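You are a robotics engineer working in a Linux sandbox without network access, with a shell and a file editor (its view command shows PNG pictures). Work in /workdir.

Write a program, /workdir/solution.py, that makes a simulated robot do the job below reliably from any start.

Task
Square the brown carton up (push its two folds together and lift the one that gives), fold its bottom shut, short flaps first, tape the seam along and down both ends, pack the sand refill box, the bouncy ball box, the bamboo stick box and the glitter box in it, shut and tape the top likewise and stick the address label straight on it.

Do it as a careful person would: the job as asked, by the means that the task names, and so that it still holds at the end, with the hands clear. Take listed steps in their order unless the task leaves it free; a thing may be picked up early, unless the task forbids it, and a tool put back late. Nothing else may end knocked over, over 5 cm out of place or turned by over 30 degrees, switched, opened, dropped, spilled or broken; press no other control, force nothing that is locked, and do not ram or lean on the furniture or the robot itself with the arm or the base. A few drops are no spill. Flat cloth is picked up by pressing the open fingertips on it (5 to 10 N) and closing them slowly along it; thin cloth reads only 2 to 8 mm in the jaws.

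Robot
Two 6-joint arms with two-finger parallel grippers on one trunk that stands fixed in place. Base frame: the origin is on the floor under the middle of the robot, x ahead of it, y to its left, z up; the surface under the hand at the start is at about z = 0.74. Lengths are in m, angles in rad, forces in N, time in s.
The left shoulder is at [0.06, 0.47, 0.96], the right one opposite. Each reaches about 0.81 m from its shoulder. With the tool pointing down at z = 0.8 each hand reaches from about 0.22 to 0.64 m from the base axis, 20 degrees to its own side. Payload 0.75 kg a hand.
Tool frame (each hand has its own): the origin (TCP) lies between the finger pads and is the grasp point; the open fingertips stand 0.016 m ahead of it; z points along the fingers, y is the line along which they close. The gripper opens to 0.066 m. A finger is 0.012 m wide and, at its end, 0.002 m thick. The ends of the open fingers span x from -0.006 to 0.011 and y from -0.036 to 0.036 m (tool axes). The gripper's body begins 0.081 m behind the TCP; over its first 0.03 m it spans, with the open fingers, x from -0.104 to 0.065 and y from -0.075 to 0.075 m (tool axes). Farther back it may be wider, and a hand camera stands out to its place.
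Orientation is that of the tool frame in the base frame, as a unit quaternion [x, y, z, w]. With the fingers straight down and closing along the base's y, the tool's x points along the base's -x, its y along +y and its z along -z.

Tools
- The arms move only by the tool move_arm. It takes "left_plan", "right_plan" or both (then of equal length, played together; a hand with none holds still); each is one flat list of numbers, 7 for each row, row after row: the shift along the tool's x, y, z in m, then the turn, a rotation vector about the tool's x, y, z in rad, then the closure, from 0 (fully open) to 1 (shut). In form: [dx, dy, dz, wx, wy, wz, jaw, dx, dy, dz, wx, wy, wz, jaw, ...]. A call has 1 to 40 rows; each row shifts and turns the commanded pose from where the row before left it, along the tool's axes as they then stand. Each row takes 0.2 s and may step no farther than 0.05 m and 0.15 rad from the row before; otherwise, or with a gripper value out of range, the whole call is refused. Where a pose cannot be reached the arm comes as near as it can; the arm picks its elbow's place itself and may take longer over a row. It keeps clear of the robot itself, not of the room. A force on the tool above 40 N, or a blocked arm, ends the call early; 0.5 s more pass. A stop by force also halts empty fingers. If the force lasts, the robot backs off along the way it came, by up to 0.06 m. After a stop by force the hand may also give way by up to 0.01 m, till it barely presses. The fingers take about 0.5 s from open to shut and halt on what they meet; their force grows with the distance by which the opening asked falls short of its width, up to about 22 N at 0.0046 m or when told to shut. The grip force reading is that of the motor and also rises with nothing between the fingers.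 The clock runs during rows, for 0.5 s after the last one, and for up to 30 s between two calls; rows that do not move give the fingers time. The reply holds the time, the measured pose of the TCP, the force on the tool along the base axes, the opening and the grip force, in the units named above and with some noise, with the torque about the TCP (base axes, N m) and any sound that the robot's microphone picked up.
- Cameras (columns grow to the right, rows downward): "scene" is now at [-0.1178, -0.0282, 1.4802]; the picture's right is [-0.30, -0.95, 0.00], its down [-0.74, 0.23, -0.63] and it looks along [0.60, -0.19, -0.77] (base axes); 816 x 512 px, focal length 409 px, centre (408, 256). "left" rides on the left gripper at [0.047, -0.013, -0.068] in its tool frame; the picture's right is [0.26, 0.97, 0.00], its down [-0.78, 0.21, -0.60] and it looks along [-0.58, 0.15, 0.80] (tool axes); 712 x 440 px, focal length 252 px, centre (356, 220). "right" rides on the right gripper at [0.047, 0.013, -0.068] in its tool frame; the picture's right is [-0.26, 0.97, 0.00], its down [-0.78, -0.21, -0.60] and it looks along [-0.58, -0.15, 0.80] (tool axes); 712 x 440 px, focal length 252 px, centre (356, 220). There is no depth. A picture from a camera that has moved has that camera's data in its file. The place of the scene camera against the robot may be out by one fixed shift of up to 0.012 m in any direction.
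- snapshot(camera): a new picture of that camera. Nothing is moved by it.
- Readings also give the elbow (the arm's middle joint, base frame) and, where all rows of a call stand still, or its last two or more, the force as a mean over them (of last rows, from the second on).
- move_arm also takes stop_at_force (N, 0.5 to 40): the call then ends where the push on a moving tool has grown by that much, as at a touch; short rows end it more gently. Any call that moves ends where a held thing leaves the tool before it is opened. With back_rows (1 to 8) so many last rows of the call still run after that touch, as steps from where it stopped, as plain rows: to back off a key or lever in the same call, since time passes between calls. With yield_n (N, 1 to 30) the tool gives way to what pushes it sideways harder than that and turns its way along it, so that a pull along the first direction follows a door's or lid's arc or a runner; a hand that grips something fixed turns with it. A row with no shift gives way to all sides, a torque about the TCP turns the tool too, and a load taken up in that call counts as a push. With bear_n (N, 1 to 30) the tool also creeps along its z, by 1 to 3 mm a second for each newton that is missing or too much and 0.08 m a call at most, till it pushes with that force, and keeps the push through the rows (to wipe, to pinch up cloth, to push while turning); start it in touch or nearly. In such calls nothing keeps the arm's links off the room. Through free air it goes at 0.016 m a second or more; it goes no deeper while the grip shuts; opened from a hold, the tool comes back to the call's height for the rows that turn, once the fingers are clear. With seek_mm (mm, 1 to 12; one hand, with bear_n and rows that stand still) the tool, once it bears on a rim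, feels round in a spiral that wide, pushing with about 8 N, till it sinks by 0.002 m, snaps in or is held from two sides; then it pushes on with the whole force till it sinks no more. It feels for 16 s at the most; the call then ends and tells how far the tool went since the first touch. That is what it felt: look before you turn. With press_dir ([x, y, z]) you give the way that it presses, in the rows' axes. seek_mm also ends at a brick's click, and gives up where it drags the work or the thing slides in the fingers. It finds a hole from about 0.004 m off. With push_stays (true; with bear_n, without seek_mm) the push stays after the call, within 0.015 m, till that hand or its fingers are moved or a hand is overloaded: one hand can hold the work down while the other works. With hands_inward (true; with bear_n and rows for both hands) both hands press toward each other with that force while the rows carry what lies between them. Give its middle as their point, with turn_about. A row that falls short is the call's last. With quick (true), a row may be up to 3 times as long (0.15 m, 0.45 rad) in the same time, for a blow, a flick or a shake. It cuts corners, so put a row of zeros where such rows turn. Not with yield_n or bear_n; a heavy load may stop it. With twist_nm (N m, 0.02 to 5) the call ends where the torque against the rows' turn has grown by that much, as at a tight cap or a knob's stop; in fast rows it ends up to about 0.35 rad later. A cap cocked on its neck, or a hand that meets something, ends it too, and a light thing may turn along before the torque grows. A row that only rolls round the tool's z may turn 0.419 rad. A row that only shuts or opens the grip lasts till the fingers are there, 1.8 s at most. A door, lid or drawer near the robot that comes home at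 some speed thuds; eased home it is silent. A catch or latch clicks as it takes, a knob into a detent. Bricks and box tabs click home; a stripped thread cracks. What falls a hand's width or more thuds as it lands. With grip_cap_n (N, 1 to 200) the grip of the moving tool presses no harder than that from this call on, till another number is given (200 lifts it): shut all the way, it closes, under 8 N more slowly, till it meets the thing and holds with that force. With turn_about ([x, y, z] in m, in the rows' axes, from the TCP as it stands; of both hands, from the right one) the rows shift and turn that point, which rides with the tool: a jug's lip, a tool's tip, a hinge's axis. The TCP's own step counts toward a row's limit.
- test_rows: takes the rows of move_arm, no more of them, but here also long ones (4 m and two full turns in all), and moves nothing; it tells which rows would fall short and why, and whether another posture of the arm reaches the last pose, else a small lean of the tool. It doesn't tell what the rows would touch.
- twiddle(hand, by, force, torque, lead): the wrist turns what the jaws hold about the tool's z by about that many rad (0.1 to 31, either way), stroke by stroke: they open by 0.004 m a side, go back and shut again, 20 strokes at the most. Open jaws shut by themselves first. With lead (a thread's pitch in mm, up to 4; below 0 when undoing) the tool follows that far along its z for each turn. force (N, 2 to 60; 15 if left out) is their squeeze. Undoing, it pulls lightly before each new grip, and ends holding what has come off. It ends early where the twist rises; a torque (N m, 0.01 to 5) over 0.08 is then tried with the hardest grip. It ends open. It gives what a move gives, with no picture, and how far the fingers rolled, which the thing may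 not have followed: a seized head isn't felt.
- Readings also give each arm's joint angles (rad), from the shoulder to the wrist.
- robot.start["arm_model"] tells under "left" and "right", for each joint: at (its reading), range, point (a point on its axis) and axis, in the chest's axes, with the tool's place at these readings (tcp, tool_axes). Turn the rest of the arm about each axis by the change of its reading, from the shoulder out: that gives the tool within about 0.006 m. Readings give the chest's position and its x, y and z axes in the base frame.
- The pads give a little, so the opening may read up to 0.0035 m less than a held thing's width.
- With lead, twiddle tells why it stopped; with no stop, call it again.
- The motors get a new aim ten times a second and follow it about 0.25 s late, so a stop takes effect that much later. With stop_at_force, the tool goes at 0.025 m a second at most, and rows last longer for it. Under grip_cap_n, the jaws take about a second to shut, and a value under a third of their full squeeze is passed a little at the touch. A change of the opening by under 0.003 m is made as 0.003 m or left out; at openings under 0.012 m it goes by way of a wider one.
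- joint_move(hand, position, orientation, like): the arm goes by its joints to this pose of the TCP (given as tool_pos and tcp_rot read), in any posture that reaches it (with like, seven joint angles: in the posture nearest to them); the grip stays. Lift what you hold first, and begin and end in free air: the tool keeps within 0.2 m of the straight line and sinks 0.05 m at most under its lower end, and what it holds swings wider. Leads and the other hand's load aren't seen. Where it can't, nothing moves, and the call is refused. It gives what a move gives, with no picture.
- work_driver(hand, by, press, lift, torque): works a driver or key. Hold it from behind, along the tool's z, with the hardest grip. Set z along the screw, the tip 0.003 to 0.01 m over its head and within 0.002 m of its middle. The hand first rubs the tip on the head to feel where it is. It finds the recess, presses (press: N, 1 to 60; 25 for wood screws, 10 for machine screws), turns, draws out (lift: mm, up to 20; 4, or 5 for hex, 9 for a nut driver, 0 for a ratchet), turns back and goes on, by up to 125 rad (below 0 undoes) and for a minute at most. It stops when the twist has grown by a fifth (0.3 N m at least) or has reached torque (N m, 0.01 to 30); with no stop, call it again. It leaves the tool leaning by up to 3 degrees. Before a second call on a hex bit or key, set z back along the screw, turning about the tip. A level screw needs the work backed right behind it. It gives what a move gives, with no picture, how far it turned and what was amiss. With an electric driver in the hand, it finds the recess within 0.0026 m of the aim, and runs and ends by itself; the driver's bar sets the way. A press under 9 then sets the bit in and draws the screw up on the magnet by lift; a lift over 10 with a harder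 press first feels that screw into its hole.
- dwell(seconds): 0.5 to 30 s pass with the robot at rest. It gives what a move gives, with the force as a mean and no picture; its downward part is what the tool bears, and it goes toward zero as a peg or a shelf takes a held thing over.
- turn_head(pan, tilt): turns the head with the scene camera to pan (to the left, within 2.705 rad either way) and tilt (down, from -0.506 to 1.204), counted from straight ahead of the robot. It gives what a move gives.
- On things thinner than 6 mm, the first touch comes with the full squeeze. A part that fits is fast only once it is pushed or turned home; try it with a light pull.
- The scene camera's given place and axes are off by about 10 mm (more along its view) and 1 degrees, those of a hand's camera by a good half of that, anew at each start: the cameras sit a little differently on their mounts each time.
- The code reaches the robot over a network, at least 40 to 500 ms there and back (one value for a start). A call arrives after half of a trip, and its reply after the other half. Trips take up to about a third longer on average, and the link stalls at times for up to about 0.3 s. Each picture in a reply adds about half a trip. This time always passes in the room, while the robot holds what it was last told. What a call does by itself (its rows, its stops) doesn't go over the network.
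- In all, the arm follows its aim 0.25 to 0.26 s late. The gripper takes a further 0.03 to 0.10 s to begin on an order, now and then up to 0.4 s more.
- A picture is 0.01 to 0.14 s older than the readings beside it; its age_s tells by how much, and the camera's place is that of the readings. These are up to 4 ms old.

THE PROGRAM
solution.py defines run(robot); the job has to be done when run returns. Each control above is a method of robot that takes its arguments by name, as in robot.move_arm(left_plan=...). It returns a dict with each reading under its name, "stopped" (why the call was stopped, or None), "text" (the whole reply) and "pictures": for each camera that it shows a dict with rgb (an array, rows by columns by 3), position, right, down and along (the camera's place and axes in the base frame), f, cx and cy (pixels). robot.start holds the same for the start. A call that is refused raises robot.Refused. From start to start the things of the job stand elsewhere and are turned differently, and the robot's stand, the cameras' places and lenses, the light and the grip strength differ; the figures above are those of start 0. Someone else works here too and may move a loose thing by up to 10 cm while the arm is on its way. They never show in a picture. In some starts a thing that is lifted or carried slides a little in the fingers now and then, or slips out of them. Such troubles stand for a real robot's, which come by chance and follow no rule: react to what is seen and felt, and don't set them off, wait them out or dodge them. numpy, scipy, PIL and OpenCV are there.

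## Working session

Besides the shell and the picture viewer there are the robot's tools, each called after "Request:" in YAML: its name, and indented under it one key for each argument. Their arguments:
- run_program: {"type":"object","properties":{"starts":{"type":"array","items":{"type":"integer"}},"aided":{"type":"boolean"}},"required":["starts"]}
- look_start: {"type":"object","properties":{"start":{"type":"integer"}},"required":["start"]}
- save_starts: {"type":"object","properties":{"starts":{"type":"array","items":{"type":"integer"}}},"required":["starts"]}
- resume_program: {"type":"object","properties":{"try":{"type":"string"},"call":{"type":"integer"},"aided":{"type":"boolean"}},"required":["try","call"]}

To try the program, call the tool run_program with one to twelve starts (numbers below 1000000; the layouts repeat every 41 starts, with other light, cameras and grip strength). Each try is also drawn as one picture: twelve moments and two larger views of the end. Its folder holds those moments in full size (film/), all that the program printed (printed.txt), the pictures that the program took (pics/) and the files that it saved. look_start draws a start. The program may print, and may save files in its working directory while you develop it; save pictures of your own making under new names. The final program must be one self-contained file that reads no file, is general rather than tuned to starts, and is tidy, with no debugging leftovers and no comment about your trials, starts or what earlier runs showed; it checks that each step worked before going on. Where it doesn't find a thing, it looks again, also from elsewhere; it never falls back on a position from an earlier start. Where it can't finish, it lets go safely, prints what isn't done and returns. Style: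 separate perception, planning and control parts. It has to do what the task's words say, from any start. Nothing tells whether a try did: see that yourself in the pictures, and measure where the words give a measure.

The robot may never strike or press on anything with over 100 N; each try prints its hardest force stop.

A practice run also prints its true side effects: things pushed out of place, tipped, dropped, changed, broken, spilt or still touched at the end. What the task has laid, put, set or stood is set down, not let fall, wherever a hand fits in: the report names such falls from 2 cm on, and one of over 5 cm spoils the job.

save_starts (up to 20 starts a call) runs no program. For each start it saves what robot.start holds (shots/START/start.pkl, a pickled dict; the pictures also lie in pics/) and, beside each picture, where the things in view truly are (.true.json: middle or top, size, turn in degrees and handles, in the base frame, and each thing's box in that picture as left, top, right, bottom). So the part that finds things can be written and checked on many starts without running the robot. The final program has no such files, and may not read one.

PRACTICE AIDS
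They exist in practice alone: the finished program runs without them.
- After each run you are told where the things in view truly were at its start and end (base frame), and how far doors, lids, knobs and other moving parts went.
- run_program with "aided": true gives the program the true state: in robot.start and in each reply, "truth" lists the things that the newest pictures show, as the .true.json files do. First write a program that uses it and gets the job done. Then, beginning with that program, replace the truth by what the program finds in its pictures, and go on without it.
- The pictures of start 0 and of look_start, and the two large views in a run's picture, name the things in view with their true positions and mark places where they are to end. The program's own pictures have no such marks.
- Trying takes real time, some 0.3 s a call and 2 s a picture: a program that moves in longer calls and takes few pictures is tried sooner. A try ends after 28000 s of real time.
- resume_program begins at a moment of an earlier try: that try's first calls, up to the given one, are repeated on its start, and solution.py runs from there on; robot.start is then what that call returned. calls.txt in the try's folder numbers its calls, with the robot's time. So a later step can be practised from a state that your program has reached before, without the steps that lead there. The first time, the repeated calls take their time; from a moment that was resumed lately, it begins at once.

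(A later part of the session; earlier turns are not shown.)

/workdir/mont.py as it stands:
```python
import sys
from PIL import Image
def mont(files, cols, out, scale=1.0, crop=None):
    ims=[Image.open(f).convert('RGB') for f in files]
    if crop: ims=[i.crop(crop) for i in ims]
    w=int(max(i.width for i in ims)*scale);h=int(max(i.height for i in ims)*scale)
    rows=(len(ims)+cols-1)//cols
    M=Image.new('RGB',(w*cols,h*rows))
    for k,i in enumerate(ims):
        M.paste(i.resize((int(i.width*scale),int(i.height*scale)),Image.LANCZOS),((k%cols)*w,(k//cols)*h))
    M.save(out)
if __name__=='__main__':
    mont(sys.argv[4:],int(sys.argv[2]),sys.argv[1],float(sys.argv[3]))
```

```bash
cd /workdir; d=$(ls -d runs/* | tail -n 1); echo $d; cut -c1-250 $d/log.txt | sed 's/ l\[.*\]o[0-9]* r\[.*\]o[0-9]*$//' | grep -v 'rip$'
```

```text
runs/055_start12
## 8 spread the top flaps: t355 call 241 pics 0 real 0
t363 carton at[396 -98 793] yaw105 up1.00 th91 fl[-0 0 -0 1]
t383 carton at[384 -96 793] yaw102 up1.00 th91 fl[1 -6 -0 -25]
t385 carton at[384 -96 793] yaw102 up1.00 th91 fl[1 -6 -0 -25]
t412 carton at[380 -94 793] yaw100 up1.00 th91 fl[0 -14 -0 -27]
## 9 pack the boxes: t412 call 275 pics 12 real 117
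t424 sand refill box [-13 52 851] moved [2 0 0] 1
t448 carton at[378 -96 793] yaw101 up1.00 th91 fl[0 -14 -0 -29]
t454 bouncy ball box [-13 -50 850] moved [2 2 0] 0
t470 carton at[377 -97 793] yaw100 up1.00 th91 fl[0 -14 -0 -30]
t474 bamboo stick box [70 56 848] moved [0 4 0] 0
t494 carton at[377 -97 793] yaw100 up1.00 th91 fl[0 -14 -0 -30]
t500 glitter box [70 -50 849] moved [0 2 0] 0
t516 carton at[377 -97 793] yaw100 up1.00 th91 fl[0 -14 -0 -30]
## 10 set the carton for shutting: t516 call 346 pics 28 real 288
t524 carton at[377 -97 793] yaw100 up1.00 th91 fl[0 -14 -0 -30]
t533 carton at[413 -89 792] yaw133 up1.00 th91 fl[0 -14 -0 -30]
## 11 fold the top's short flaps: t533 call 360 pics 34 real 318
t541 carton at[413 -89 793] yaw133 up1.00 th91 fl[0 -14 -0 -30]
t555 carton at[413 -90 792] yaw133 up1.00 th91 fl[64 -14 61 -30]
## 12 fold the top's long flaps: t555 call 373 pics 40 real 360
t562 carton at[413 -90 793] yaw133 up1.00 th91 fl[64 -14 61 -30]
t593 carton at[416 -90 792] yaw134 up1.00 th91 fl[88 51 86 37]
## 13 tape the top: t593 call 396 pics 46 real 437
   gun in hand [2 -0 2] [2 -1 3]
t612 carton at[416 -90 792] yaw134 up1.00 th91 fl[88 51 86 37]
t618 roll [-125 -47] [-55 0 0] at [-125 5 -54] y-3 sh0 F [20 -1 -12] False
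t620 roll [-116 -47] [-55 6 0] at [-113 4 -52] y-6 sh0 F [10 -4 -4] True
t621 roll [-116 -24] [-55 6 0] at [-111 4 -30] y-8 sh0 F [-0 -4 -12] True
t623 roll [-116 -2] [-55 6 0] at [-111 2 -7] y-10 sh0 F [-0 -2 -11] False
t626 roll [-90 24] [-5 0 0] at [-95 -5 16] y-7 sh2 F [15 4 0] False
t628 roll [-90 14] [0 0 -6] at [-106 12 -9] y-14 sh2 F [4 -4 0] True
t629 roll [-60 14] [2 0 -6] at [-79 10 -14] y-15 sh2 F [17 4 -2] True
t643 roll [20 14] [10 0 -6] at [-6 9 -11] y-15 sh2 F [-3 -13 -6] True
t645 roll [93 14] [22 0 -6] at [65 -2 -3] y-14 sh2 F [-1 -15 -2] False
   t648.8 heard: snap
t649 roll [128 -8] [62 0 0] at [114 -12 4] y-7 sh2 F [-0 2 6] False
t651 roll [116 -8] [62 -9 0] at [80 2 -1] y-8 sh2 F [0 -1 2] False
t652 roll [116 -28] [62 -9 0] at [76 -1 -8] y-7 sh2 F [-1 5 7] False
t654 roll [116 -47] [62 -9 0] at [75 -4 -25] y-5 sh2 F [-1 -3 7] False
t658 roll [170 80] [30 0 0] at [165 1 68] y-5 sh2 F [-0 -20 -10] False
t672 carton at[339 18 792] yaw119 up1.00 th91 fl[90 90 90 90]
## 14 stick the label on: t672 call 439 pics 54 real 569
  t682.8 l[515 128 826]e[-1 -2 -1]F[1 -1 6]o30 r[480 -452 1290]e[-1 -7 -2]F[3 1 -3]o54 [([0.608, 0.13, 0.815], -90.0, 0, [0.076, 0.114, 0.0])]
  t683.9 l[537 129 814]e[1 -1 -1]F[-7 5 4]o30 r[480 -452 1291]e[-2 -7 -2]F[2 -1 -2]o54 [([0.608, 0.13, 0.815], -90.0, 0, [0.076, 0.114, 0.0])]
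  t684.8 l[538 128 814]e[2 -2 -1]F[8 -7 -6]o30 r[479 -452 1291]e[-2 -7 -2]F[3 -0 -2]o54 [([0.608, 0.13, 0.815], -90.0, 0, [0.076, 0.114, 0.0])]
  t685.8 l[535 130 812]e[-1 0 -3]F[8 -6 -6]o30 r[479 -452 1291]e[-2 -7 -1]F[2 -0 -1]o54 [([0.608, 0.13, 0.815], -90.0, 0, [0.076, 0.114, 0.0])]
  t687.3 l[561 132 812]e[-3 2 -3]F[-8 6 5]o30 r[479 -452 1292]e[-2 -7 -1]F[2 -0 -1]o54 [([0.608, 0.13, 0.815], -90.0, 0, [0.076, 0.114, 0.0])]
  t688.6 l[565 131 819]e[0 1 4]F[-12 7 12]o6 r[479 -452 1292]e[-2 -7 -0]F[3 1 -1]o54 [([0.609, 0.129, 0.82], -90.0, 1, [0.076, 0.114, 0.0])]
  t692.6 l[459 131 919]e[-2 1 -6]F[7 -9 -6]o0 r[479 -452 1293]e[-3 -7 0]F[3 1 -2]o54 [([0.493, 0.133, 0.883], -94.0, 44, [0.076, 0.114, 0.0])]
  t698.0 l[318 46 954]e[-6 2 -8]F[6 -8 -7]o0 r[382 -67 906]e[-0 -7 4]F[3 3 5]o54 [([0.334, 0.011, 0.929], -153.0, 30, [0.076, 0.114, 0.0])]
t698 carton at[339 18 792] yaw119 up1.00 th91 fl[90 90 90 90]
  t699.3 l[318 47 954]e[-6 2 -8]F[6 -6 -6]o0 r[382 -67 905]e[-0 -7 2]F[2 2 5]o54 [([0.334, 0.011, 0.929], -153.0, 30, [0.076, 0.114, 0.0])]
  t700.2 l[325 44 962]e[1 -0 -1]F[2 -0 -9]o0 r[383 -63 902]e[1 -2 -1]F[-10 -9 -0]o54 [([0.343, 0.008, 0.938], -152.0, 29, [0.076, 0.114, 0.0])]
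  t701.2 l[324 44 961]e[-0 -0 -1]F[7 -7 -4]o0 r[382 -59 903]e[0 1 0]F[13 11 -1]o54 [([0.34, 0.009, 0.936], -152.0, 30, [0.076, 0.114, 0.0])]
  t706.1 l[315 59 864]e[2 -5 12]F[-2 6 3]o0 r[381 -59 902]e[-1 1 -0]F[11 10 -2]o54 [([0.332, 0.019, 0.858], -154.0, 7, [0.076, 0.114, 0.0])]
  t708.6 l[315 59 865]e[2 -5 13]F[-1 3 1]o0 r[353 -5 847]e[-0 3 8]F[4 1 14]o54 [([0.332, 0.019, 0.858], -154.0, 7, [0.076, 0.114, 0.0])]
  t710.0 l[316 59 864]e[3 -5 13]F[-1 2 1]o13 r[353 -4 846]e[0 4 8]F[2 2 12]o54 [([0.332, 0.021, 0.855], -154.0, 5, [0.076, 0.114, 0.0])]
  t713.1 l[299 145 908]e[-1 -0 -1]F[7 -7 -6]o13 r[353 -4 846]e[-0 4 7]F[3 -0 14]o54 [([0.332, 0.022, 0.851], -154.0, 4, [0.076, 0.114, 0.0])]
  t719.9 l[298 146 908]e[-2 1 -1]F[6 -4 -6]o13 r[358 -20 852]e[-1 -1 -3]F[-2 -1 -6]o54 [([0.332, 0.03, 0.845], -155.0, 0, [0.076, 0.114, 0.0])]
  t721.0 l[298 146 908]e[-2 1 -1]F[6 -6 -6]o13 r[363 -25 912]e[-0 1 -1]F[-2 -1 -7]o54 [([0.332, 0.03, 0.845], -155.0, 0, [0.076, 0.114, 0.0])]
t721 carton at[339 26 792] yaw118 up1.00 th91 fl[90 90 90 90]
## 15 take the hands away: t721 call 481 pics 78 real 675
## done t725 call 482 real 679
```

View /workdir/runs/055_start12/film.png

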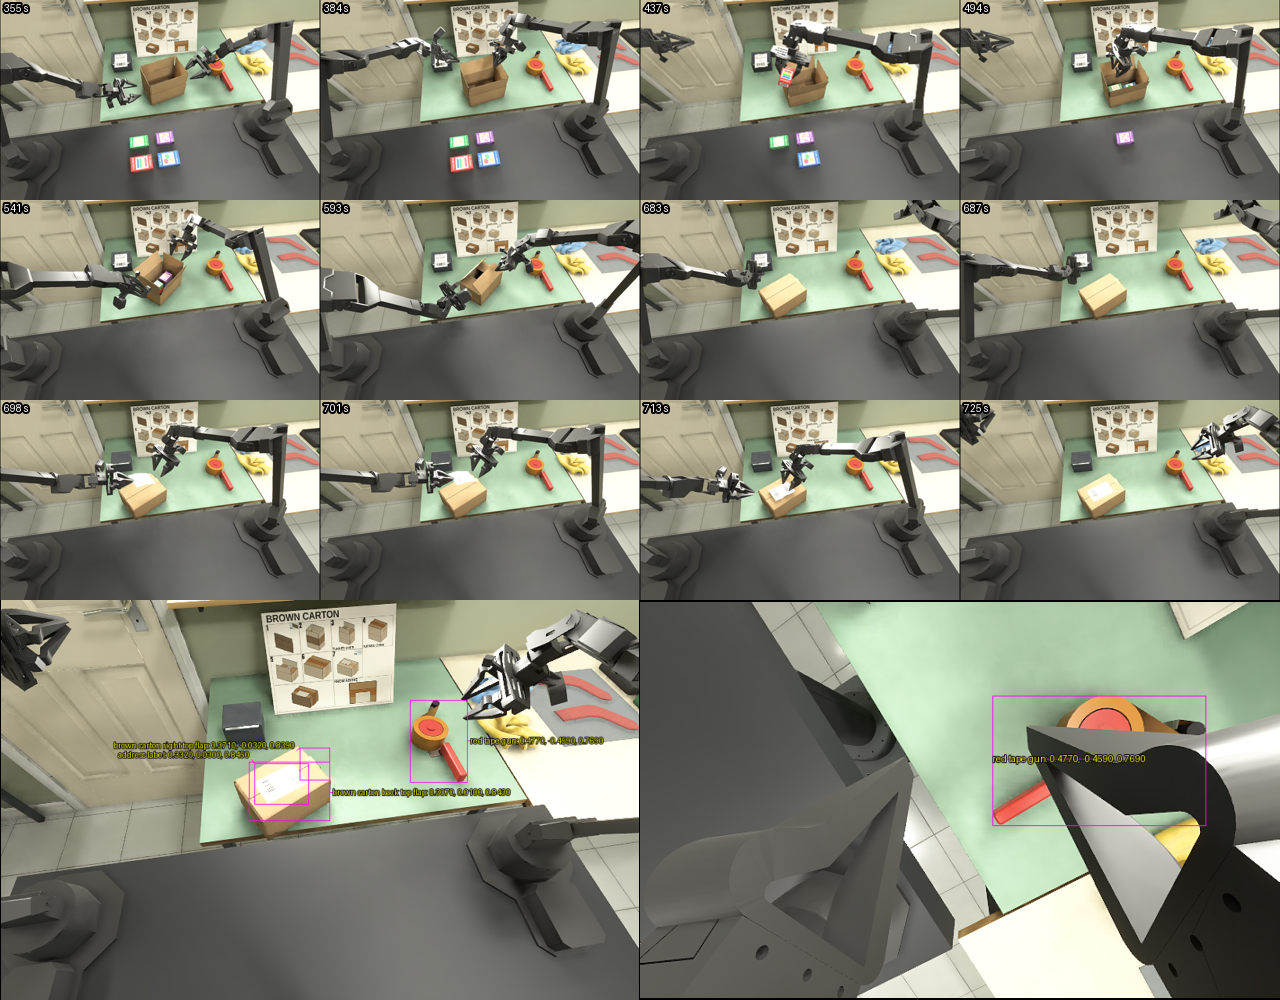

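```bash
cd /workdir; cat runs/042_start12/log.txt | cut -c1-200 | tail -n 32; echo; cat runs/043_start12/log.txt | cut -c1-200 | tail -n 22; head -n 22 runs/044_start12/log.txt | cut -c1-200; ls runs/055_start12/pics | grep png | tr '\n' ' ' | cut -c500-1100
```

```text
t343 [-0.15, -0.03, -55, 0, 0] at [-148.    5.  -31.] F [12. 12. -4.] dq [ -1. -14.  20. -12.   1.  -8.] [-1.  2. -2.] [-1.  2.  3.] [0.326, -0.126]
t345 [-0.116, -0.04, -55, 0, 0] at [-115.    3.  -42.] F [-13. -12.  -9.] dq [-1. -9. 14. -8.  1. -4.] [-0.  2. -1.] [-1.  2.  4.] [0.326, -0.126]
   t346.4 heard: rip
t346 [-0.116, -0.04, -55, 4, 0] at [-113.    6.  -40.] F [-11.  -9.  -6.] dq [-13. -13.  14.  -9.  -1. -22.] [-1.  2. -1.] [-1.  2.  4.] [0.324, -0.125]
t347 [-0.116, -0.04, -55, 6.5, 0] at [-111.    8.  -38.] F [-7. -1. -4.] dq [-21. -13.  14.  -8.  -2. -29.] [-1.  2. -1.] [0. 2. 4.] [0.322, -0.124]
   t348.9 heard: rip
t349 [-0.116, -0.022, -55, 6.5, 0] at [-110.   10.  -23.] F [ -3.   1. -12.] dq [-19.  -5.   8. -15.   4. -26.] [-1.  3. -2.] [-0.  1.  4.] [0.322, -0.124]
   t350.4 heard: rip
t350 [-0.116, -0.003, -55, 6.5, 0] at [-110.   10.   -4.] F [ -3.   1. -12.] dq [-17.   1.   3. -17.   8. -19.] [-1.  2. -2.] [-1.  1.  3.] [0.321, -0.124]
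t354 [-0.098, 0.014, -5, 0, 0] at [-97.   5.  14.] F [ -6. -15.   1.] dq [ -2. -10.   8.  -5.  12.  16.] [-1.  2. -2.] [0. 2. 5.] [0.322, -0.125]
   t355.2 heard: rip
t355 [-0.098, 0.014, -5, 0, -6] at [-106.   11.    7.] F [-3.  0.  4.] dq [ -6. -22.   7. -14.   3.  -5.] [ 0.  3. -1.] [1. 1. 4.] [0.322, -0.125]
   t357.4 heard: rip, rip
t357 [-0.06, 0.014, 0, 0, -6] at [-86.  11.  11.] F [ -8. -12.   6.] dq [-21. -26.  -3. -33.   9. -27.] [-1.  5. -0.] [ 2. -5.  4.] [0.322, -0.125]
t372 [0.02, 0.014, 10, 0, -6] at [-8. 10.  9.] F [-10.  13.  -6.] dq [-12. -19.   2. -43.  24. -33.] [0. 5. 1.] [ 4. -6.  4.] [0.267, -0.064]
   t374.4 heard: rip, rip
t374 [0.098, 0.014, 25, 0, -6] at [96.  4. 14.] F [-10.  11.  -3.] dq [ 11. -12. -11. -28.  24.   1.] [1. 2. 2.] [2. 1. 3.] [0.267, -0.064]
   t378.1 heard: rip
t378 [0.116, -0.004, 74, 0, 0] at [116.  -2.   9.] F [ 22. -15.  -2.] dq [  3.   9. -36. -20.  16. -39.] [2. 3. 1.] [3. 1. 3.] [0.267, -0.064]
t380 [0.116, -0.004, 74, -6.5, 0] at [103.   4.  10.] F [11. -8. -3.] dq [  3.   2. -20. -14.  16. -12.] [2. 3. 2.] [3. 0. 3.] [0.267, -0.064]
   t381.0 heard: rip
t381 [0.116, -0.022, 74, -6.5, 0] at [101.   1.   2.] F [-3.  4.  6.] dq [  3.   1. -28. -30.  18. -54.] [1. 4. 2.] [ 2. -2.  3.] [0.267, -0.064]
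t383 [0.116, -0.042, 74, -6.5, 0] at [100.   0.  -8.] F [ 4. -3.  9.] dq [  3.  -4. -31. -42.  22. -76.] [-0.  5.  2.] [ 3. -5.  2.] [0.267, -0.064]
t384 [0.116, -0.042, 66, -2, 0] at [104.  -4. -14.] F [ 18. -13.   2.] dq [ -3.  -4. -31. -34.  22. -67.] [-1.  8.  3.] [ 3. -7.  1.] [0.267, -0.064]
t385 [0.116, -0.042, 58, -2, 0] at [106.  -4. -11.] F [ 17. -12.   5.] dq [  8. -17. -12. -42.  21. -50.] [-0.  9.  3.] [ 4. -7.  1.] [0.267, -0.064]
t386 [0.116, -0.042, 50, -2, 0] at [104.  -5.  -8.] F [ 15. -11.   8.] dq [ 12. -21. -17. -43.  25. -53.] [-1.  9.  2.] [ 4. -7.  2.] [0.267, -0.064]
   t387.1 heard: rip
t387 [0.116, -0.042, 42, -2, 0] at [103.  -6.  -5.] F [12. -8. 10.] dq [ 14. -28. -20. -42.  28. -58.] [-1.  9.  2.] [ 4. -7.  1.] [0.267, -0.064]
   t389.4 heard: rip
t389 [0.16, 0.06, 34, 0, 0] at [164.   2.  59.] F [  0.   1. -12.] dq [ 13.  15. -21. -12.  23.  12.] [4. 2. 3.] [4. 4. 4.] [0.267, -0.064]
   t400.1 heard: snap
t406   > C[0.267, -0.064, 0.861] y-50.0 t90 Bb90 Bw90 Fb90 Ft1 Lb90 Lw90 Rb90 Rw90 redtapegun[0.476, -0.452, 0.769] y4.0 t0  l[ 400   -5 1002]F[ 4 -3 -3] r[ 386 -475  832]F[ 8  0 -7]

t355 [-0.088  0.014  0.     0.    -6.   ] at [-89.  -3.  13.] Y-7 dq [ -7. -19.  -5.   7.  -5.  18.] [-1.  1. -1.] [0. 3. 4.] [0.323, -0.125]
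   t356.9 heard: rip
t357 [-0.06   0.014  2.     0.    -6.   ] at [-62.   4.  13.] Y-5 dq [ -1. -27.  -2. -13.   8.  24.] [-0.  1.  0.] [-0.  2.  4.] [0.323, -0.125]
   t371.2 heard: rip, rip
t371 [ 0.02   0.014 10.     0.    -6.   ] at [17.  1. 13.] Y-7 dq [  4. -25.  -3. -21.  17.  23.] [-0.  1.  1.] [-0.  2.  5.] [0.321, -0.123]
   t373.9 heard: rip, rip
t374 [ 0.095  0.014 22.     0.    -6.   ] at [93. -2. 14.] Y-8 dq [  9. -17.  -3. -31.  22.  12.] [-1.  1.  1.] [-1.  3.  5.] [0.321, -0.123]
t378 [ 0.13  -0.008 74.     0.     0.   ] at [133.  -5. -14.] Y-6 dq [  5.  30. -40.  -3.  14.   0.] [1. 0. 1.] [1. 3. 6.] [0.321, -0.123]
t379.4 r [163 131 960] e[0 0 0] F[ 5 -21 -4] op22 stopped in row 3 (right hand): the force on the tool passed its limit at 40 N (the readings are from after the stops so far:2, the hardest at 40 N
t379 [ 0.118 -0.008 74.    -5.     0.   ] at [126.   1. -33.] Y-3 dq [0. 0. 0. 0. 0. 0.] [-0.  1.  1.] [-0.  4.  5.] [0.321, -0.123]
t381 [ 0.118 -0.024 74.    -5.     0.   ] at [113.  -1. -18.] Y-4 dq [  6.   2. -24.  -0.   9.   6.] [0. 1. 1.] [1. 2. 5.] [0.326, -0.129]
t382 [ 0.118 -0.042 74.    -5.     0.   ] at [113.  -2. -31.] Y-3 dq [  4. -14. -19.  -1.   7.   8.] [0. 1. 0.] [0. 3. 5.] [0.326, -0.129]
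t383.7 r [177 117 943] e[-1 0 1] F[ 4 -19 -3] op22 stopped in row 2 (right hand): the force on the tool passed its limit at 40 N (the readings are from after the stops so far:3, the hardest at 40 N
t384 [ 0.118 -0.042 66.    -2.     0.   ] at [113.   4. -64.] Y-2 dq [0. 0. 0. 0. 0. 0.] [-0.  2.  0.] [-0.  3.  6.] [0.326, -0.129]
t385.1 r [185 113 954] e[0 0 0] F[ 4 -21 -2] op22 stopped in row 3 (right hand): the force on the tool passed its limit at 40 N (the readings are from after the stops so far:4, the hardest at 40 N
t385 [ 0.118 -0.042 58.    -2.     0.   ] at [114.   1. -66.] Y-5 dq [0. 0. 0. 0. 0. 0.] [-1.  2.  1.] [-1.  3.  6.] [0.327, -0.13]
t386.4 r [192 104 948] e[0 0 1] F[ 3 -16 -3] op22 stopped in row 3 (right hand): the force on the tool passed its limit at 40 N (the readings are from after the stops so far:5, the hardest at 40 N
t386 [ 0.118 -0.042 50.    -2.     0.   ] at [112.   6. -84.] Y-5 dq [0. 0. 0. 0. 0. 0.] [-0.  1.  1.] [-1.  3.  5.] [0.329, -0.132]
t388 [ 0.118 -0.042 42.    -2.     0.   ] at [117. -11. -33.] Y-9 dq [  8.   2. -26.  -3.  11.   1.] [0. 1. 1.] [0. 3. 4.] [0.329, -0.132]
   t390.3 heard: snap
t390 [ 0.16  0.06 34.    0.    0.  ] at [165.   0.  66.] Y-2 dq [ 17.  -2. -10. -15.  14.  12.] [-1.  3.  1.] [-0.  4.  4.] [0.329, -0.132]
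t407   > C[0.329, -0.132, 0.861] y-44.0 t90 Bb90 Bt0 Bw90 Fb90 Lb90 Lw90 Rb90 Rw90 redtapegun[0.474, -0.452, 0.769] y7.0 t0  l[ 400   -8 1034]F[ 8 -6 -1] r[ 394 -470  835]F[ 9  0 -8]
resume at 374.0 373.9
t377 [ 0.128 -0.008 58.     0.     0.   ] at [131.  -3.  -8.] F [-1.  5.  1.] dq [  5.  13. -28.  -2.  22.   7.] [-1.  2.  1.] [-1.  2.  5.] [0.321, -0.123]
t379 [ 0.116 -0.008 58.    -5.5    0.   ] at [111.   1.  -9.] F [-3. 15. -5.] dq [ 14.  13. -16.   4.  13.  29.] [0. 1. 1.] [-0.  4.  5.] [0.321, -0.123]
t380 [ 0.116 -0.026 58.    -5.5    0.   ] at [111.  -2. -23.] F [-3.  6.  1.] dq [ 11.   7. -20.   4.   9.  26.] [0. 1. 1.] [0. 3. 5.] [0.321, -0.123]
t382 [ 0.116 -0.045 58.    -5.5    0.   ] at [110.  -0. -42.] F [-3.  7.  1.] dq [ 10.  11. -28.   3.  16.  25.] [-0.  0.  1.] [0. 4. 5.] [0.321, -0.123]
t383 [ 0.116 -0.045 48.    -1.5    0.   ] at [113.  -2. -44.] F [-2. 21. -4.] dq [  6.  16. -23.  -6.  25.  17.] [ 1. -0.  1.] [1. 3. 6.] [0.321, -0.123]
t384 [ 0.116 -0.045 42.    -1.5    0.   ] at [113.   0. -44.] F [-2. 20. -4.] dq [  7.  11. -15.  -4.  24.  16.] [-0.  1.  2.] [1. 3. 5.] [0.321, -0.123]
t386 [ 0.116 -0.045 36.    -1.5    0.   ] at [113.   1. -43.] F [-1. 19. -3.] dq [  7.   5. -11.  -0.  22.  17.] [0. 1. 1.] [0. 3. 5.] [0.321, -0.123]
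t387 [ 0.116 -0.045 30.    -1.5    0.   ] at [116.   1. -45.] F [-2. 19. -3.] dq [12.  4. -6. -1. 17. 26.] [-0.  1.  1.] [-0.  4.  5.] [0.321, -0.123]
t388 [ 0.116 -0.045 24.    -1.5    0.   ] at [118.  -1. -43.] F [-1. 18. -2.] dq [16.  4. -9. -3. 20. 31.] [-0.  1.  1.] [-0.  4.  5.] [0.321, -0.123]
t389 [ 0.116 -0.045 18.    -1.5    0.   ] at [121.   0. -40.] F [-1. 17.  0.] dq [ 21.  -5. -10.  -5.  25.  43.] [-0.  0.  1.] [-1.  3.  5.] [0.321, -0.123]
t392 [ 0.16  0.06 30.    0.    0.  ] at [163.   2.  59.] F [  0. -22. -14.] dq [12. -5. 11. -9. 11. 26.] [-0.  1.  1.] [-1.  4.  5.] [0.321, -0.123]
   t402.2 heard: snap
t409   > C[0.321, -0.123, 0.861] y-45.0 t90 Bb90 Bt0 Bw90 Fb90 Lb90 Lw90 Rb90 Rw90 redtapegun[0.469, -0.454, 0.769] y4.0 t0  l[ 399   -6 1001]F[ 5 -4 -4] r[ 385 -473  832]F[ 8  0 -7]
[(np.float64(0.2203956384971236), 1), (np.float64(0.19548003025599575), -1)]
t425 label [0.608, 0.13, 0.815] [0.076, 0.114, 0.0] -90.0 0 hand [535. 129. 813.] 0.0299 [-0.2  1.7 -5.7] [0.634, 0.13, 0.777]
t429 label [0.608, 0.13, 0.815] [0.076, 0.114, 0.0] -90.0 0 hand [564. 130. 813.] 0.0299 [ 6.  -5.9 -7.8] [0.634, 0.13, 0.777]
t430 label [0.61, 0.13, 0.823] [0.076, 0.114, 0.0] -90.0 0 hand [567. 130. 829.] 0.0 [-1.8  0.8 -0.3] [0.634, 0.13, 0.777]
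t431 label [0.598, 0.133, 0.83] [0.076, 0.114, 0.0] -89.0 25 hand [558. 132. 829.] 0.0 [11.2 -6.9 -1. ] [0.634, 0.13, 0.777]
t433 label [0.562, 0.133, 0.815] [0.076, 0.114, 0.0] -90.0 20 hand [521. 132. 818.] 0.0 [ 8.1 -8.2 -8.2] [0.634, 0.13, 0.777]
t435 label [0.534, 0.133, 0.828] [0.076, 0.114, 0.0] -90.0 12 hand [491. 133. 840.] 0.0 [ 7.  -7.9 -7.5] [0.634, 0.13, 0.777]
t438 label [0.486, 0.132, 0.86] [0.076, 0.114, 0.0] -90.0 40 hand [451. 131. 890.] 0.0 [ 6.5 -9.2 -7.4] [0.634, 0.13, 0.777]
ght.png 405_scene.png 412_left.png 413_right.png 414_scene.png 416_left.png 417_right.png 418_scene.png 436_left.png 437_right.png 438_scene.png 440_right.png 449_right.png 451_left.png 452_right.png 453_scene.png 480_left.png 481_right.png 482_scene.png 485_scene.png 486_left.png 488_scene.png 490_scene.png 492_scene.png 494_scene.png 496_scene.png 498_scene.png 500_scene.png 501_left.png 502_right.png 503_scene.png 505_scene.png 507_scene.png 509_scene.png 511_scene.png 513_scene.png 515_scene.png 517_scene.png 519_scene.png 521_scene.png 522_left.png 523_right.png 524_scene.png 
```

```bash
cd /workdir; A=runs/051_start12/pics; B=runs/055_start12/pics; python3 mont.py /tmp/m.png 3 0.72 $A/248_left.png $A/249_right.png $A/267_right.png $B/501_left.png $B/502_right.png $B/523_right.png
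```

```text
(no output)
```

View /tmp/m.png

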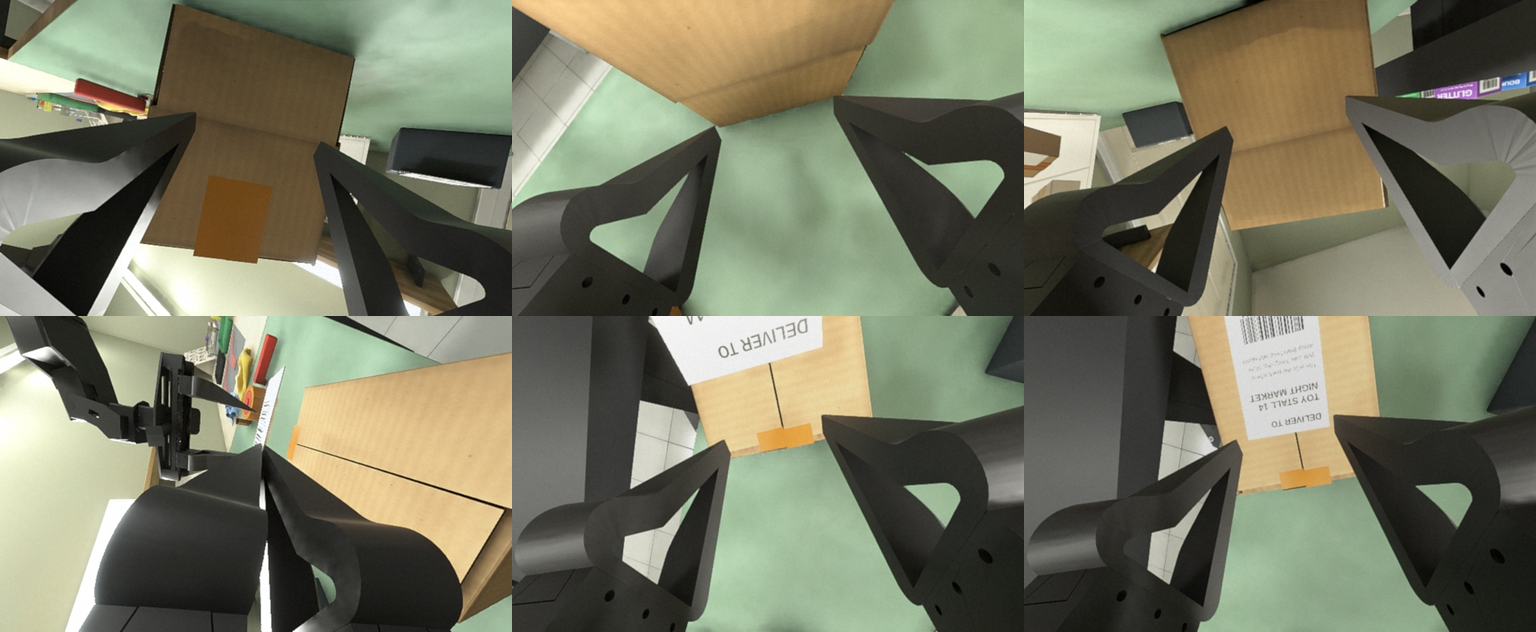

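```bash
cd /workdir; wc -l src/*.py; cat mk.sh; cat src/head.py src/kin.py src/world.py
```

```text
  249 src/ctl.py
  163 src/dev.py
   19 src/head.py
  518 src/job.py
  167 src/kin.py
  130 src/plan.py
    0 src/see.py
  376 src/ways.py
  127 src/world.py
 1749 total
#!/bin/bash
# ./mk.sh final | ./mk.sh dev "resume=['049_start12'], stop=5"
cd /workdir; P="src/head.py src/kin.py src/world.py src/see.py src/plan.py src/ways.py src/ctl.py src/job.py"
if [ "$1" = final ]; then cat $P > solution.py; else cat $P src/dev.py $3 > solution.py; echo "CFG.update($2)" >> solution.py; fi
python3 -c "import solution"
"""Erects, tapes, packs, shuts and labels a carton with two arms.

Parts: geometry and kinematics, a model of the things, perception, planning, control, and the job itself.
Lengths are in m, forces in N; angles are in rad, except those of flaps, leans and the gun's pitch (degrees).
"""
from functools import partial
from itertools import product

import cv2
import numpy as np
from scipy.ndimage import map_coordinates
from scipy.optimize import least_squares
from scipy.spatial.transform import Rotation


class Trouble(Exception):
    """A step cannot be done as planned."""


# ---------------------------------------------------------------- geometry

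EX, EY, EZ = np.eye(3)
rad, deg = np.radians, np.degrees


def vec(*v):
    return np.array(v, float)


def unit(v):
    v = np.asarray(v, float)
    return v / np.linalg.norm(v)


def turn(w):
    """Rotation matrix of a rotation vector."""
    return cv2.Rodrigues(np.asarray(w, float))[0]


def turn_of(R):
    """Rotation vector of a rotation matrix."""
    axis = 0.5 * vec(R[2, 1] - R[1, 2], R[0, 2] - R[2, 0], R[1, 0] - R[0, 1])
    sine, cosine = np.linalg.norm(axis), (np.trace(R) - 1) / 2
    if cosine < -0.99:
        return Rotation.from_matrix(R).as_rotvec()
    return axis * np.arctan2(sine, cosine) / max(sine, 1e-12)


def rot_x(a):
    c, s = np.cos(a), np.sin(a)
    return np.array([[1, 0, 0], [0, c, -s], [0, s, c]])


def rot_y(a):
    c, s = np.cos(a), np.sin(a)
    return np.array([[c, 0, s], [0, 1, 0], [-s, 0, c]])


def rot_z(a):
    c, s = np.cos(a), np.sin(a)
    return np.array([[c, -s, 0], [s, c, 0], [0, 0, 1]])


def wrap(a, period=2 * np.pi):
    return (a + period / 2) % period - period / 2


def pose(p=(0, 0, 0), R=None):
    T = np.eye(4)
    T[:3, 3] = p
    if R is not None:
        T[:3, :3] = R
    return T


def inv(T):
    return pose(-T[:3, :3].T @ T[:3, 3], T[:3, :3].T)


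def apply(T, points):
    return np.asarray(points, float) @ T[:3, :3].T + T[:3, 3]


def shifted(T, d):
    return pose(T[:3, 3] + d, T[:3, :3])


def level(x, y, z, yaw):
    return pose((x, y, z), rot_z(yaw))


def yaw_of(T):
    return np.arctan2(T[1, 0], T[0, 0])


def cross(a, b):
    return vec(a[1] * b[2] - a[2] * b[1], a[2] * b[0] - a[0] * b[2], a[0] * b[1] - a[1] * b[0])


def axes(z, y):
    """Tool axes with the fingers along z, closing as nearly as possible along y."""
    z = unit(z)
    y = unit(np.asarray(y, float) - z * np.dot(y, z))
    return np.column_stack([cross(y, z), y, z])


def blend(A, B, s):
    R = A[:3, :3] @ turn(s * turn_of(A[:3, :3].T @ B[:3, :3]))
    return pose(A[:3, 3] + s * (B[:3, 3] - A[:3, 3]), R)


def gap(A, B):
    """Distance and angle between two poses."""
    c = (np.trace(A[:3, :3].T @ B[:3, :3]) - 1) / 2
    return np.linalg.norm(B[:3, 3] - A[:3, 3]), np.arccos(np.clip(c, -1, 1))


def steps(A, B, shift=0.03, angle=0.12):
    """Poses on the straight way from A to B, A left out."""
    d, a = gap(A, B)
    n = int(max(1, np.ceil(d / shift), np.ceil(a / angle)))
    return [blend(A, B, (i + 1) / n) for i in range(n)]


def through(poses, shift=0.03, angle=0.12):
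    """Poses on the straight ways from each pose to the next, the first left out."""
    return [T for A, B in zip(poses, poses[1:]) for T in steps(A, B, shift, angle)]


# -------------------------------------------------------------- kinematics

HANDS = ("left", "right")
SIDE = {"left": 1, "right": -1}
JAW_SPAN, TIP = 0.066, 0.016
SHOULDER = {"left": vec(0.06, 0.47, 0.96), "right": vec(0.06, -0.47, 0.96)}
JOINT_SIGN = {"left": vec(-1, 1, 1, -1, 1, -1), "right": np.ones(6)}
JOINT_LOW = vec(-3.05, -1.81, 0.04, -3.05, -1.83, -3.05)
JOINT_HIGH = vec(3.05, 1.22, 3.10, 3.05, 2.19, 3.05)
UPPER_ARM, FOREARM, HAND = vec(0.05955, 0, 0.3), 0.3, 0.1997
FLANGE = np.array([[0.0, 0, 1], [0, 1, 0], [-1, 0, 0]])


def joints_of(reading, hand):
    return np.delete(np.array(reading[hand + "_joint angles"], float), 2) * JOINT_SIGN[hand]


def chain(hand, q):
    """Tool pose, elbow, wrist and the six joint axes for joint angles q."""
    R1 = rot_z(q[0])
    R2 = R1 @ rot_y(q[1])
    elbow = SHOULDER[hand] + R2 @ UPPER_ARM
    R3 = R2 @ rot_y(q[2] - np.pi / 2)
    wrist = elbow + FOREARM * R3[:, 0]
    R4 = R3 @ rot_x(q[3])
    R5 = R4 @ rot_y(q[4])
    T = pose(wrist + HAND * R5[:, 0], R5 @ rot_x(q[5]) @ FLANGE)
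    return T, elbow, wrist, np.array([EZ, R1[:, 1], R1[:, 1], R3[:, 0], R4[:, 1], R5[:, 0]])


def forward(hand, q):
    return chain(hand, q)[0]


def postures(hand, T, margin=0.03):
    """All elbow-up joint solutions for a tool pose that keep within the joints' ranges."""
    w = T[:3, 3] - HAND * T[:3, 2] - SHOULDER[hand]
    upper, r, d = np.linalg.norm(UPPER_ARM), np.hypot(w[0], w[1]), np.linalg.norm(w)
    if not 0.1 < d < upper + FOREARM - 0.002:
        return []
    lean = np.arctan2(UPPER_ARM[0], UPPER_ARM[2])
    at_shoulder = np.arccos((upper ** 2 + d ** 2 - FOREARM ** 2) / (2 * upper * d))
    at_elbow = np.arccos((upper ** 2 + FOREARM ** 2 - d ** 2) / (2 * upper * FOREARM))
    arm = [np.arctan2(w[1], w[0]), np.arctan2(r, w[2]) - at_shoulder - lean, np.pi - at_elbow + lean]
    M = (rot_z(arm[0]) @ rot_y(arm[1] + arm[2] - np.pi / 2)).T @ T[:3, :3] @ FLANGE.T
    found = []
    for s in (1, -1):
        q = vec(*arm, np.arctan2(s * M[1, 0], -s * M[2, 0]), s * np.arccos(np.clip(M[0, 0], -1, 1)),
                np.arctan2(s * M[0, 1], s * M[0, 2]))
        if np.all(q > JOINT_LOW + margin) and np.all(q < JOINT_HIGH - margin):
            found.append(q)
    return found


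def inverse(hand, T, near, margin=0.03):
    """The joint solution nearest to `near`, or None."""
    return min(postures(hand, T, margin), key=lambda q: np.abs(q - near).sum(), default=None)


# ------------------------------------------------------- model of the things

TABLE, STAND = 0.74, 0.833
BOARD, FLAP = 0.0035, 0.07
LONG, WIDE, HIGH = 0.1, 0.07, 0.0505  # half the carton's inner sizes
ON_FLAPS, ON_BOTTOM = TABLE + HIGH + FLAP, TABLE + HIGH + BOARD / 2  # height of the standing carton's middle
SAND, BALL, BAMBOO, GLITTER = "sand refill box", "bouncy ball box", "bamboo stick box", "glitter box"
BOX_SIZES = {SAND: (0.08, 0.05, 0.036), BALL: (0.08, 0.05, 0.034), BAMBOO: (0.074, 0.044, 0.03),
             GLITTER: (0.07, 0.046, 0.032)}
LABEL_HALF, LABEL_Z = vec(0.057, 0.038, 0), 0.815
ROLLER, ROLLER_RADIUS = vec(0.235, -0.0335, 0), 0.012  # in the gun's frame, whose origin is the handle's middle
GUN_Z = 0.769
GUN_BALLS = np.array([[-0.045, 0, 0, 0.02], [0.0, 0, 0, 0.02], [0.05, 0, 0, 0.02], [0.12, 0.02, 0, 0.04],
                      [0.15, 0.03, 0, 0.04], [0.18, -0.015, 0, 0.035], [0.225, -0.025, 0, 0.028]])
CORNERS = np.array(list(product((-1, 1), repeat=3)), float)


def block(frame, low, high):
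    """A box-shaped obstacle between two corners in a frame: the way into its own frame, and its half sizes."""
    low, high = np.array(low, float), np.array(high, float)
    packed = inv(frame @ pose((low + high) / 2))
    packed[3, :3] = (high - low) / 2
    return packed


class Box:
    """A box that lies on a face; x runs along its length and z points up."""

    def __init__(self, frame, size):
        self.frame, self.size = frame, np.array(size, float)

    def corners(self):
        return apply(self.frame, CORNERS * self.size / 2)

    def block(self):
        return block(self.frame, -self.size / 2, self.size / 2)


class Carton:
    """The carton. Its frame lies in the tube's middle, x along the long walls and z toward the near or upper end.

    `skew` is the angle between the long walls and the end walls. `flaps` holds how far the flaps of the +x, +y, -x
    and -y wall are folded inward, first at the +z end and then at the other.
    """

    LYING = np.column_stack([EY, -EZ, -EX])

    def __init__(self, frame, skew=np.pi / 2, flaps=None):
        self.frame, self.skew = frame, skew
        self.flaps = np.zeros((2, 4)) if flaps is None else np.array(flaps, float)

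    @staticmethod
    def lying_on(ground, skew):
        """The carton on its long wall, whose middle is at `ground`; y there points to the lower fold."""
        return Carton(ground @ pose((0, -WIDE * np.cos(skew), BOARD + WIDE * np.sin(skew)), Carton.LYING), skew)

    def ground(self):
        return self.frame @ inv(Carton.lying_on(np.eye(4), self.skew).frame)

    def rim(self):
        return self.frame @ pose(HIGH * EZ)

    def with_flaps(self, short=None, long=None):
        """The same carton with the flaps at its +z end at other angles."""
        flaps = self.flaps.copy()
        for first, angle in enumerate((short, long)):
            if angle is not None:
                flaps[0, first::2] = angle
        return Carton(self.frame, self.skew, flaps)

    def panels(self):
        """The eight corners of each wall and flap."""
        slant, found = vec(np.cos(self.skew), np.sin(self.skew), 0), []
        walls = [(LONG * EX, WIDE * slant, cross(slant, EZ), HIGH - BOARD), (WIDE * slant, LONG * EX, EY, HIGH)]
        for k, sign in enumerate((1, 1, -1, -1)):
            middle, along, out, hinge = walls[k % 2]
            middle, out = sign * (middle + out * BOARD / 2), sign * out
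            found.append(middle + CORNERS @ np.array([along, out * BOARD / 2, hinge * EZ]))
            for end, angle in zip((EZ, -EZ), rad(self.flaps[:, k])):
                reach, face = end * np.cos(angle) - out * np.sin(angle), out * np.cos(angle) + end * np.sin(angle)
                spans = np.array([along - 0.002 * unit(along), face * BOARD / 2, reach * FLAP / 2])
                found.append(middle + hinge * end + reach * FLAP / 2 + CORNERS @ spans)
        return apply(self.frame, np.array(found))

    def block(self):
        corners = apply(inv(self.frame), self.panels().reshape(-1, 3))
        return block(self.frame, corners.min(axis=0), corners.max(axis=0))


class Room:
    """What is known of the things' places."""

    def __init__(self):
        self.carton, self.boxes, self.gun, self.feeder = None, {}, None, None
        self.table_front, self.table_left, self.leaflet_front = 0.26, 0.24, 0.62

    def furniture(self):
        base = np.eye(4)
        return [block(base, (-0.2, -0.7, 0), (0.187, 0.7, STAND)), block(base, (-0.3, -0.04, 0), (-0.115, 0.04, 1.6)),
                block(pose((self.leaflet_front, 0, TABLE), rot_y(0.2)), (0, -0.6, 0), (0.4, 0.15, 0.4))]

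    def feeder_blocks(self):
        if self.feeder is None:
            return []
        return [block(self.feeder, (-0.034, -0.06, -0.08), (0.086, 0.06, 0.002)),
                block(self.feeder, (-0.058, -0.039, -0.002), (0, 0.039, 0.002))]

    def gun_blocks(self):
        if self.gun is None:
            return []
        return [block(self.gun, (-0.065, -0.018, -0.03), (0.085, 0.018, 0.016)),
                block(self.gun, (0.085, -0.03, -0.03), (0.187, 0.073, 0.03)),
                block(self.gun, (0.187, -0.047, -0.03), (0.248, 0.005, 0.03))]

    def blocks(self, *without):
        """All obstacles but the named ones ("table", "carton", "gun", "feeder" or a box)."""
        parts = {name: [box.block()] for name, box in self.boxes.items()}
        parts["table"] = [block(np.eye(4), (0.18, -1, 0), (1.2, 0.5, TABLE))]
        parts["gun"], parts["feeder"] = self.gun_blocks(), self.feeder_blocks()
        parts["carton"] = [] if self.carton is None else [self.carton.block()]
        return np.array(self.furniture() + [b for name, part in parts.items() if name not in without for b in part])

    def inside_table(self, points):
        """How far the points keep from the table's near and left edge."""
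        return min(points[:, 0].min() - self.table_front, self.table_left - points[:, 1].max())
```

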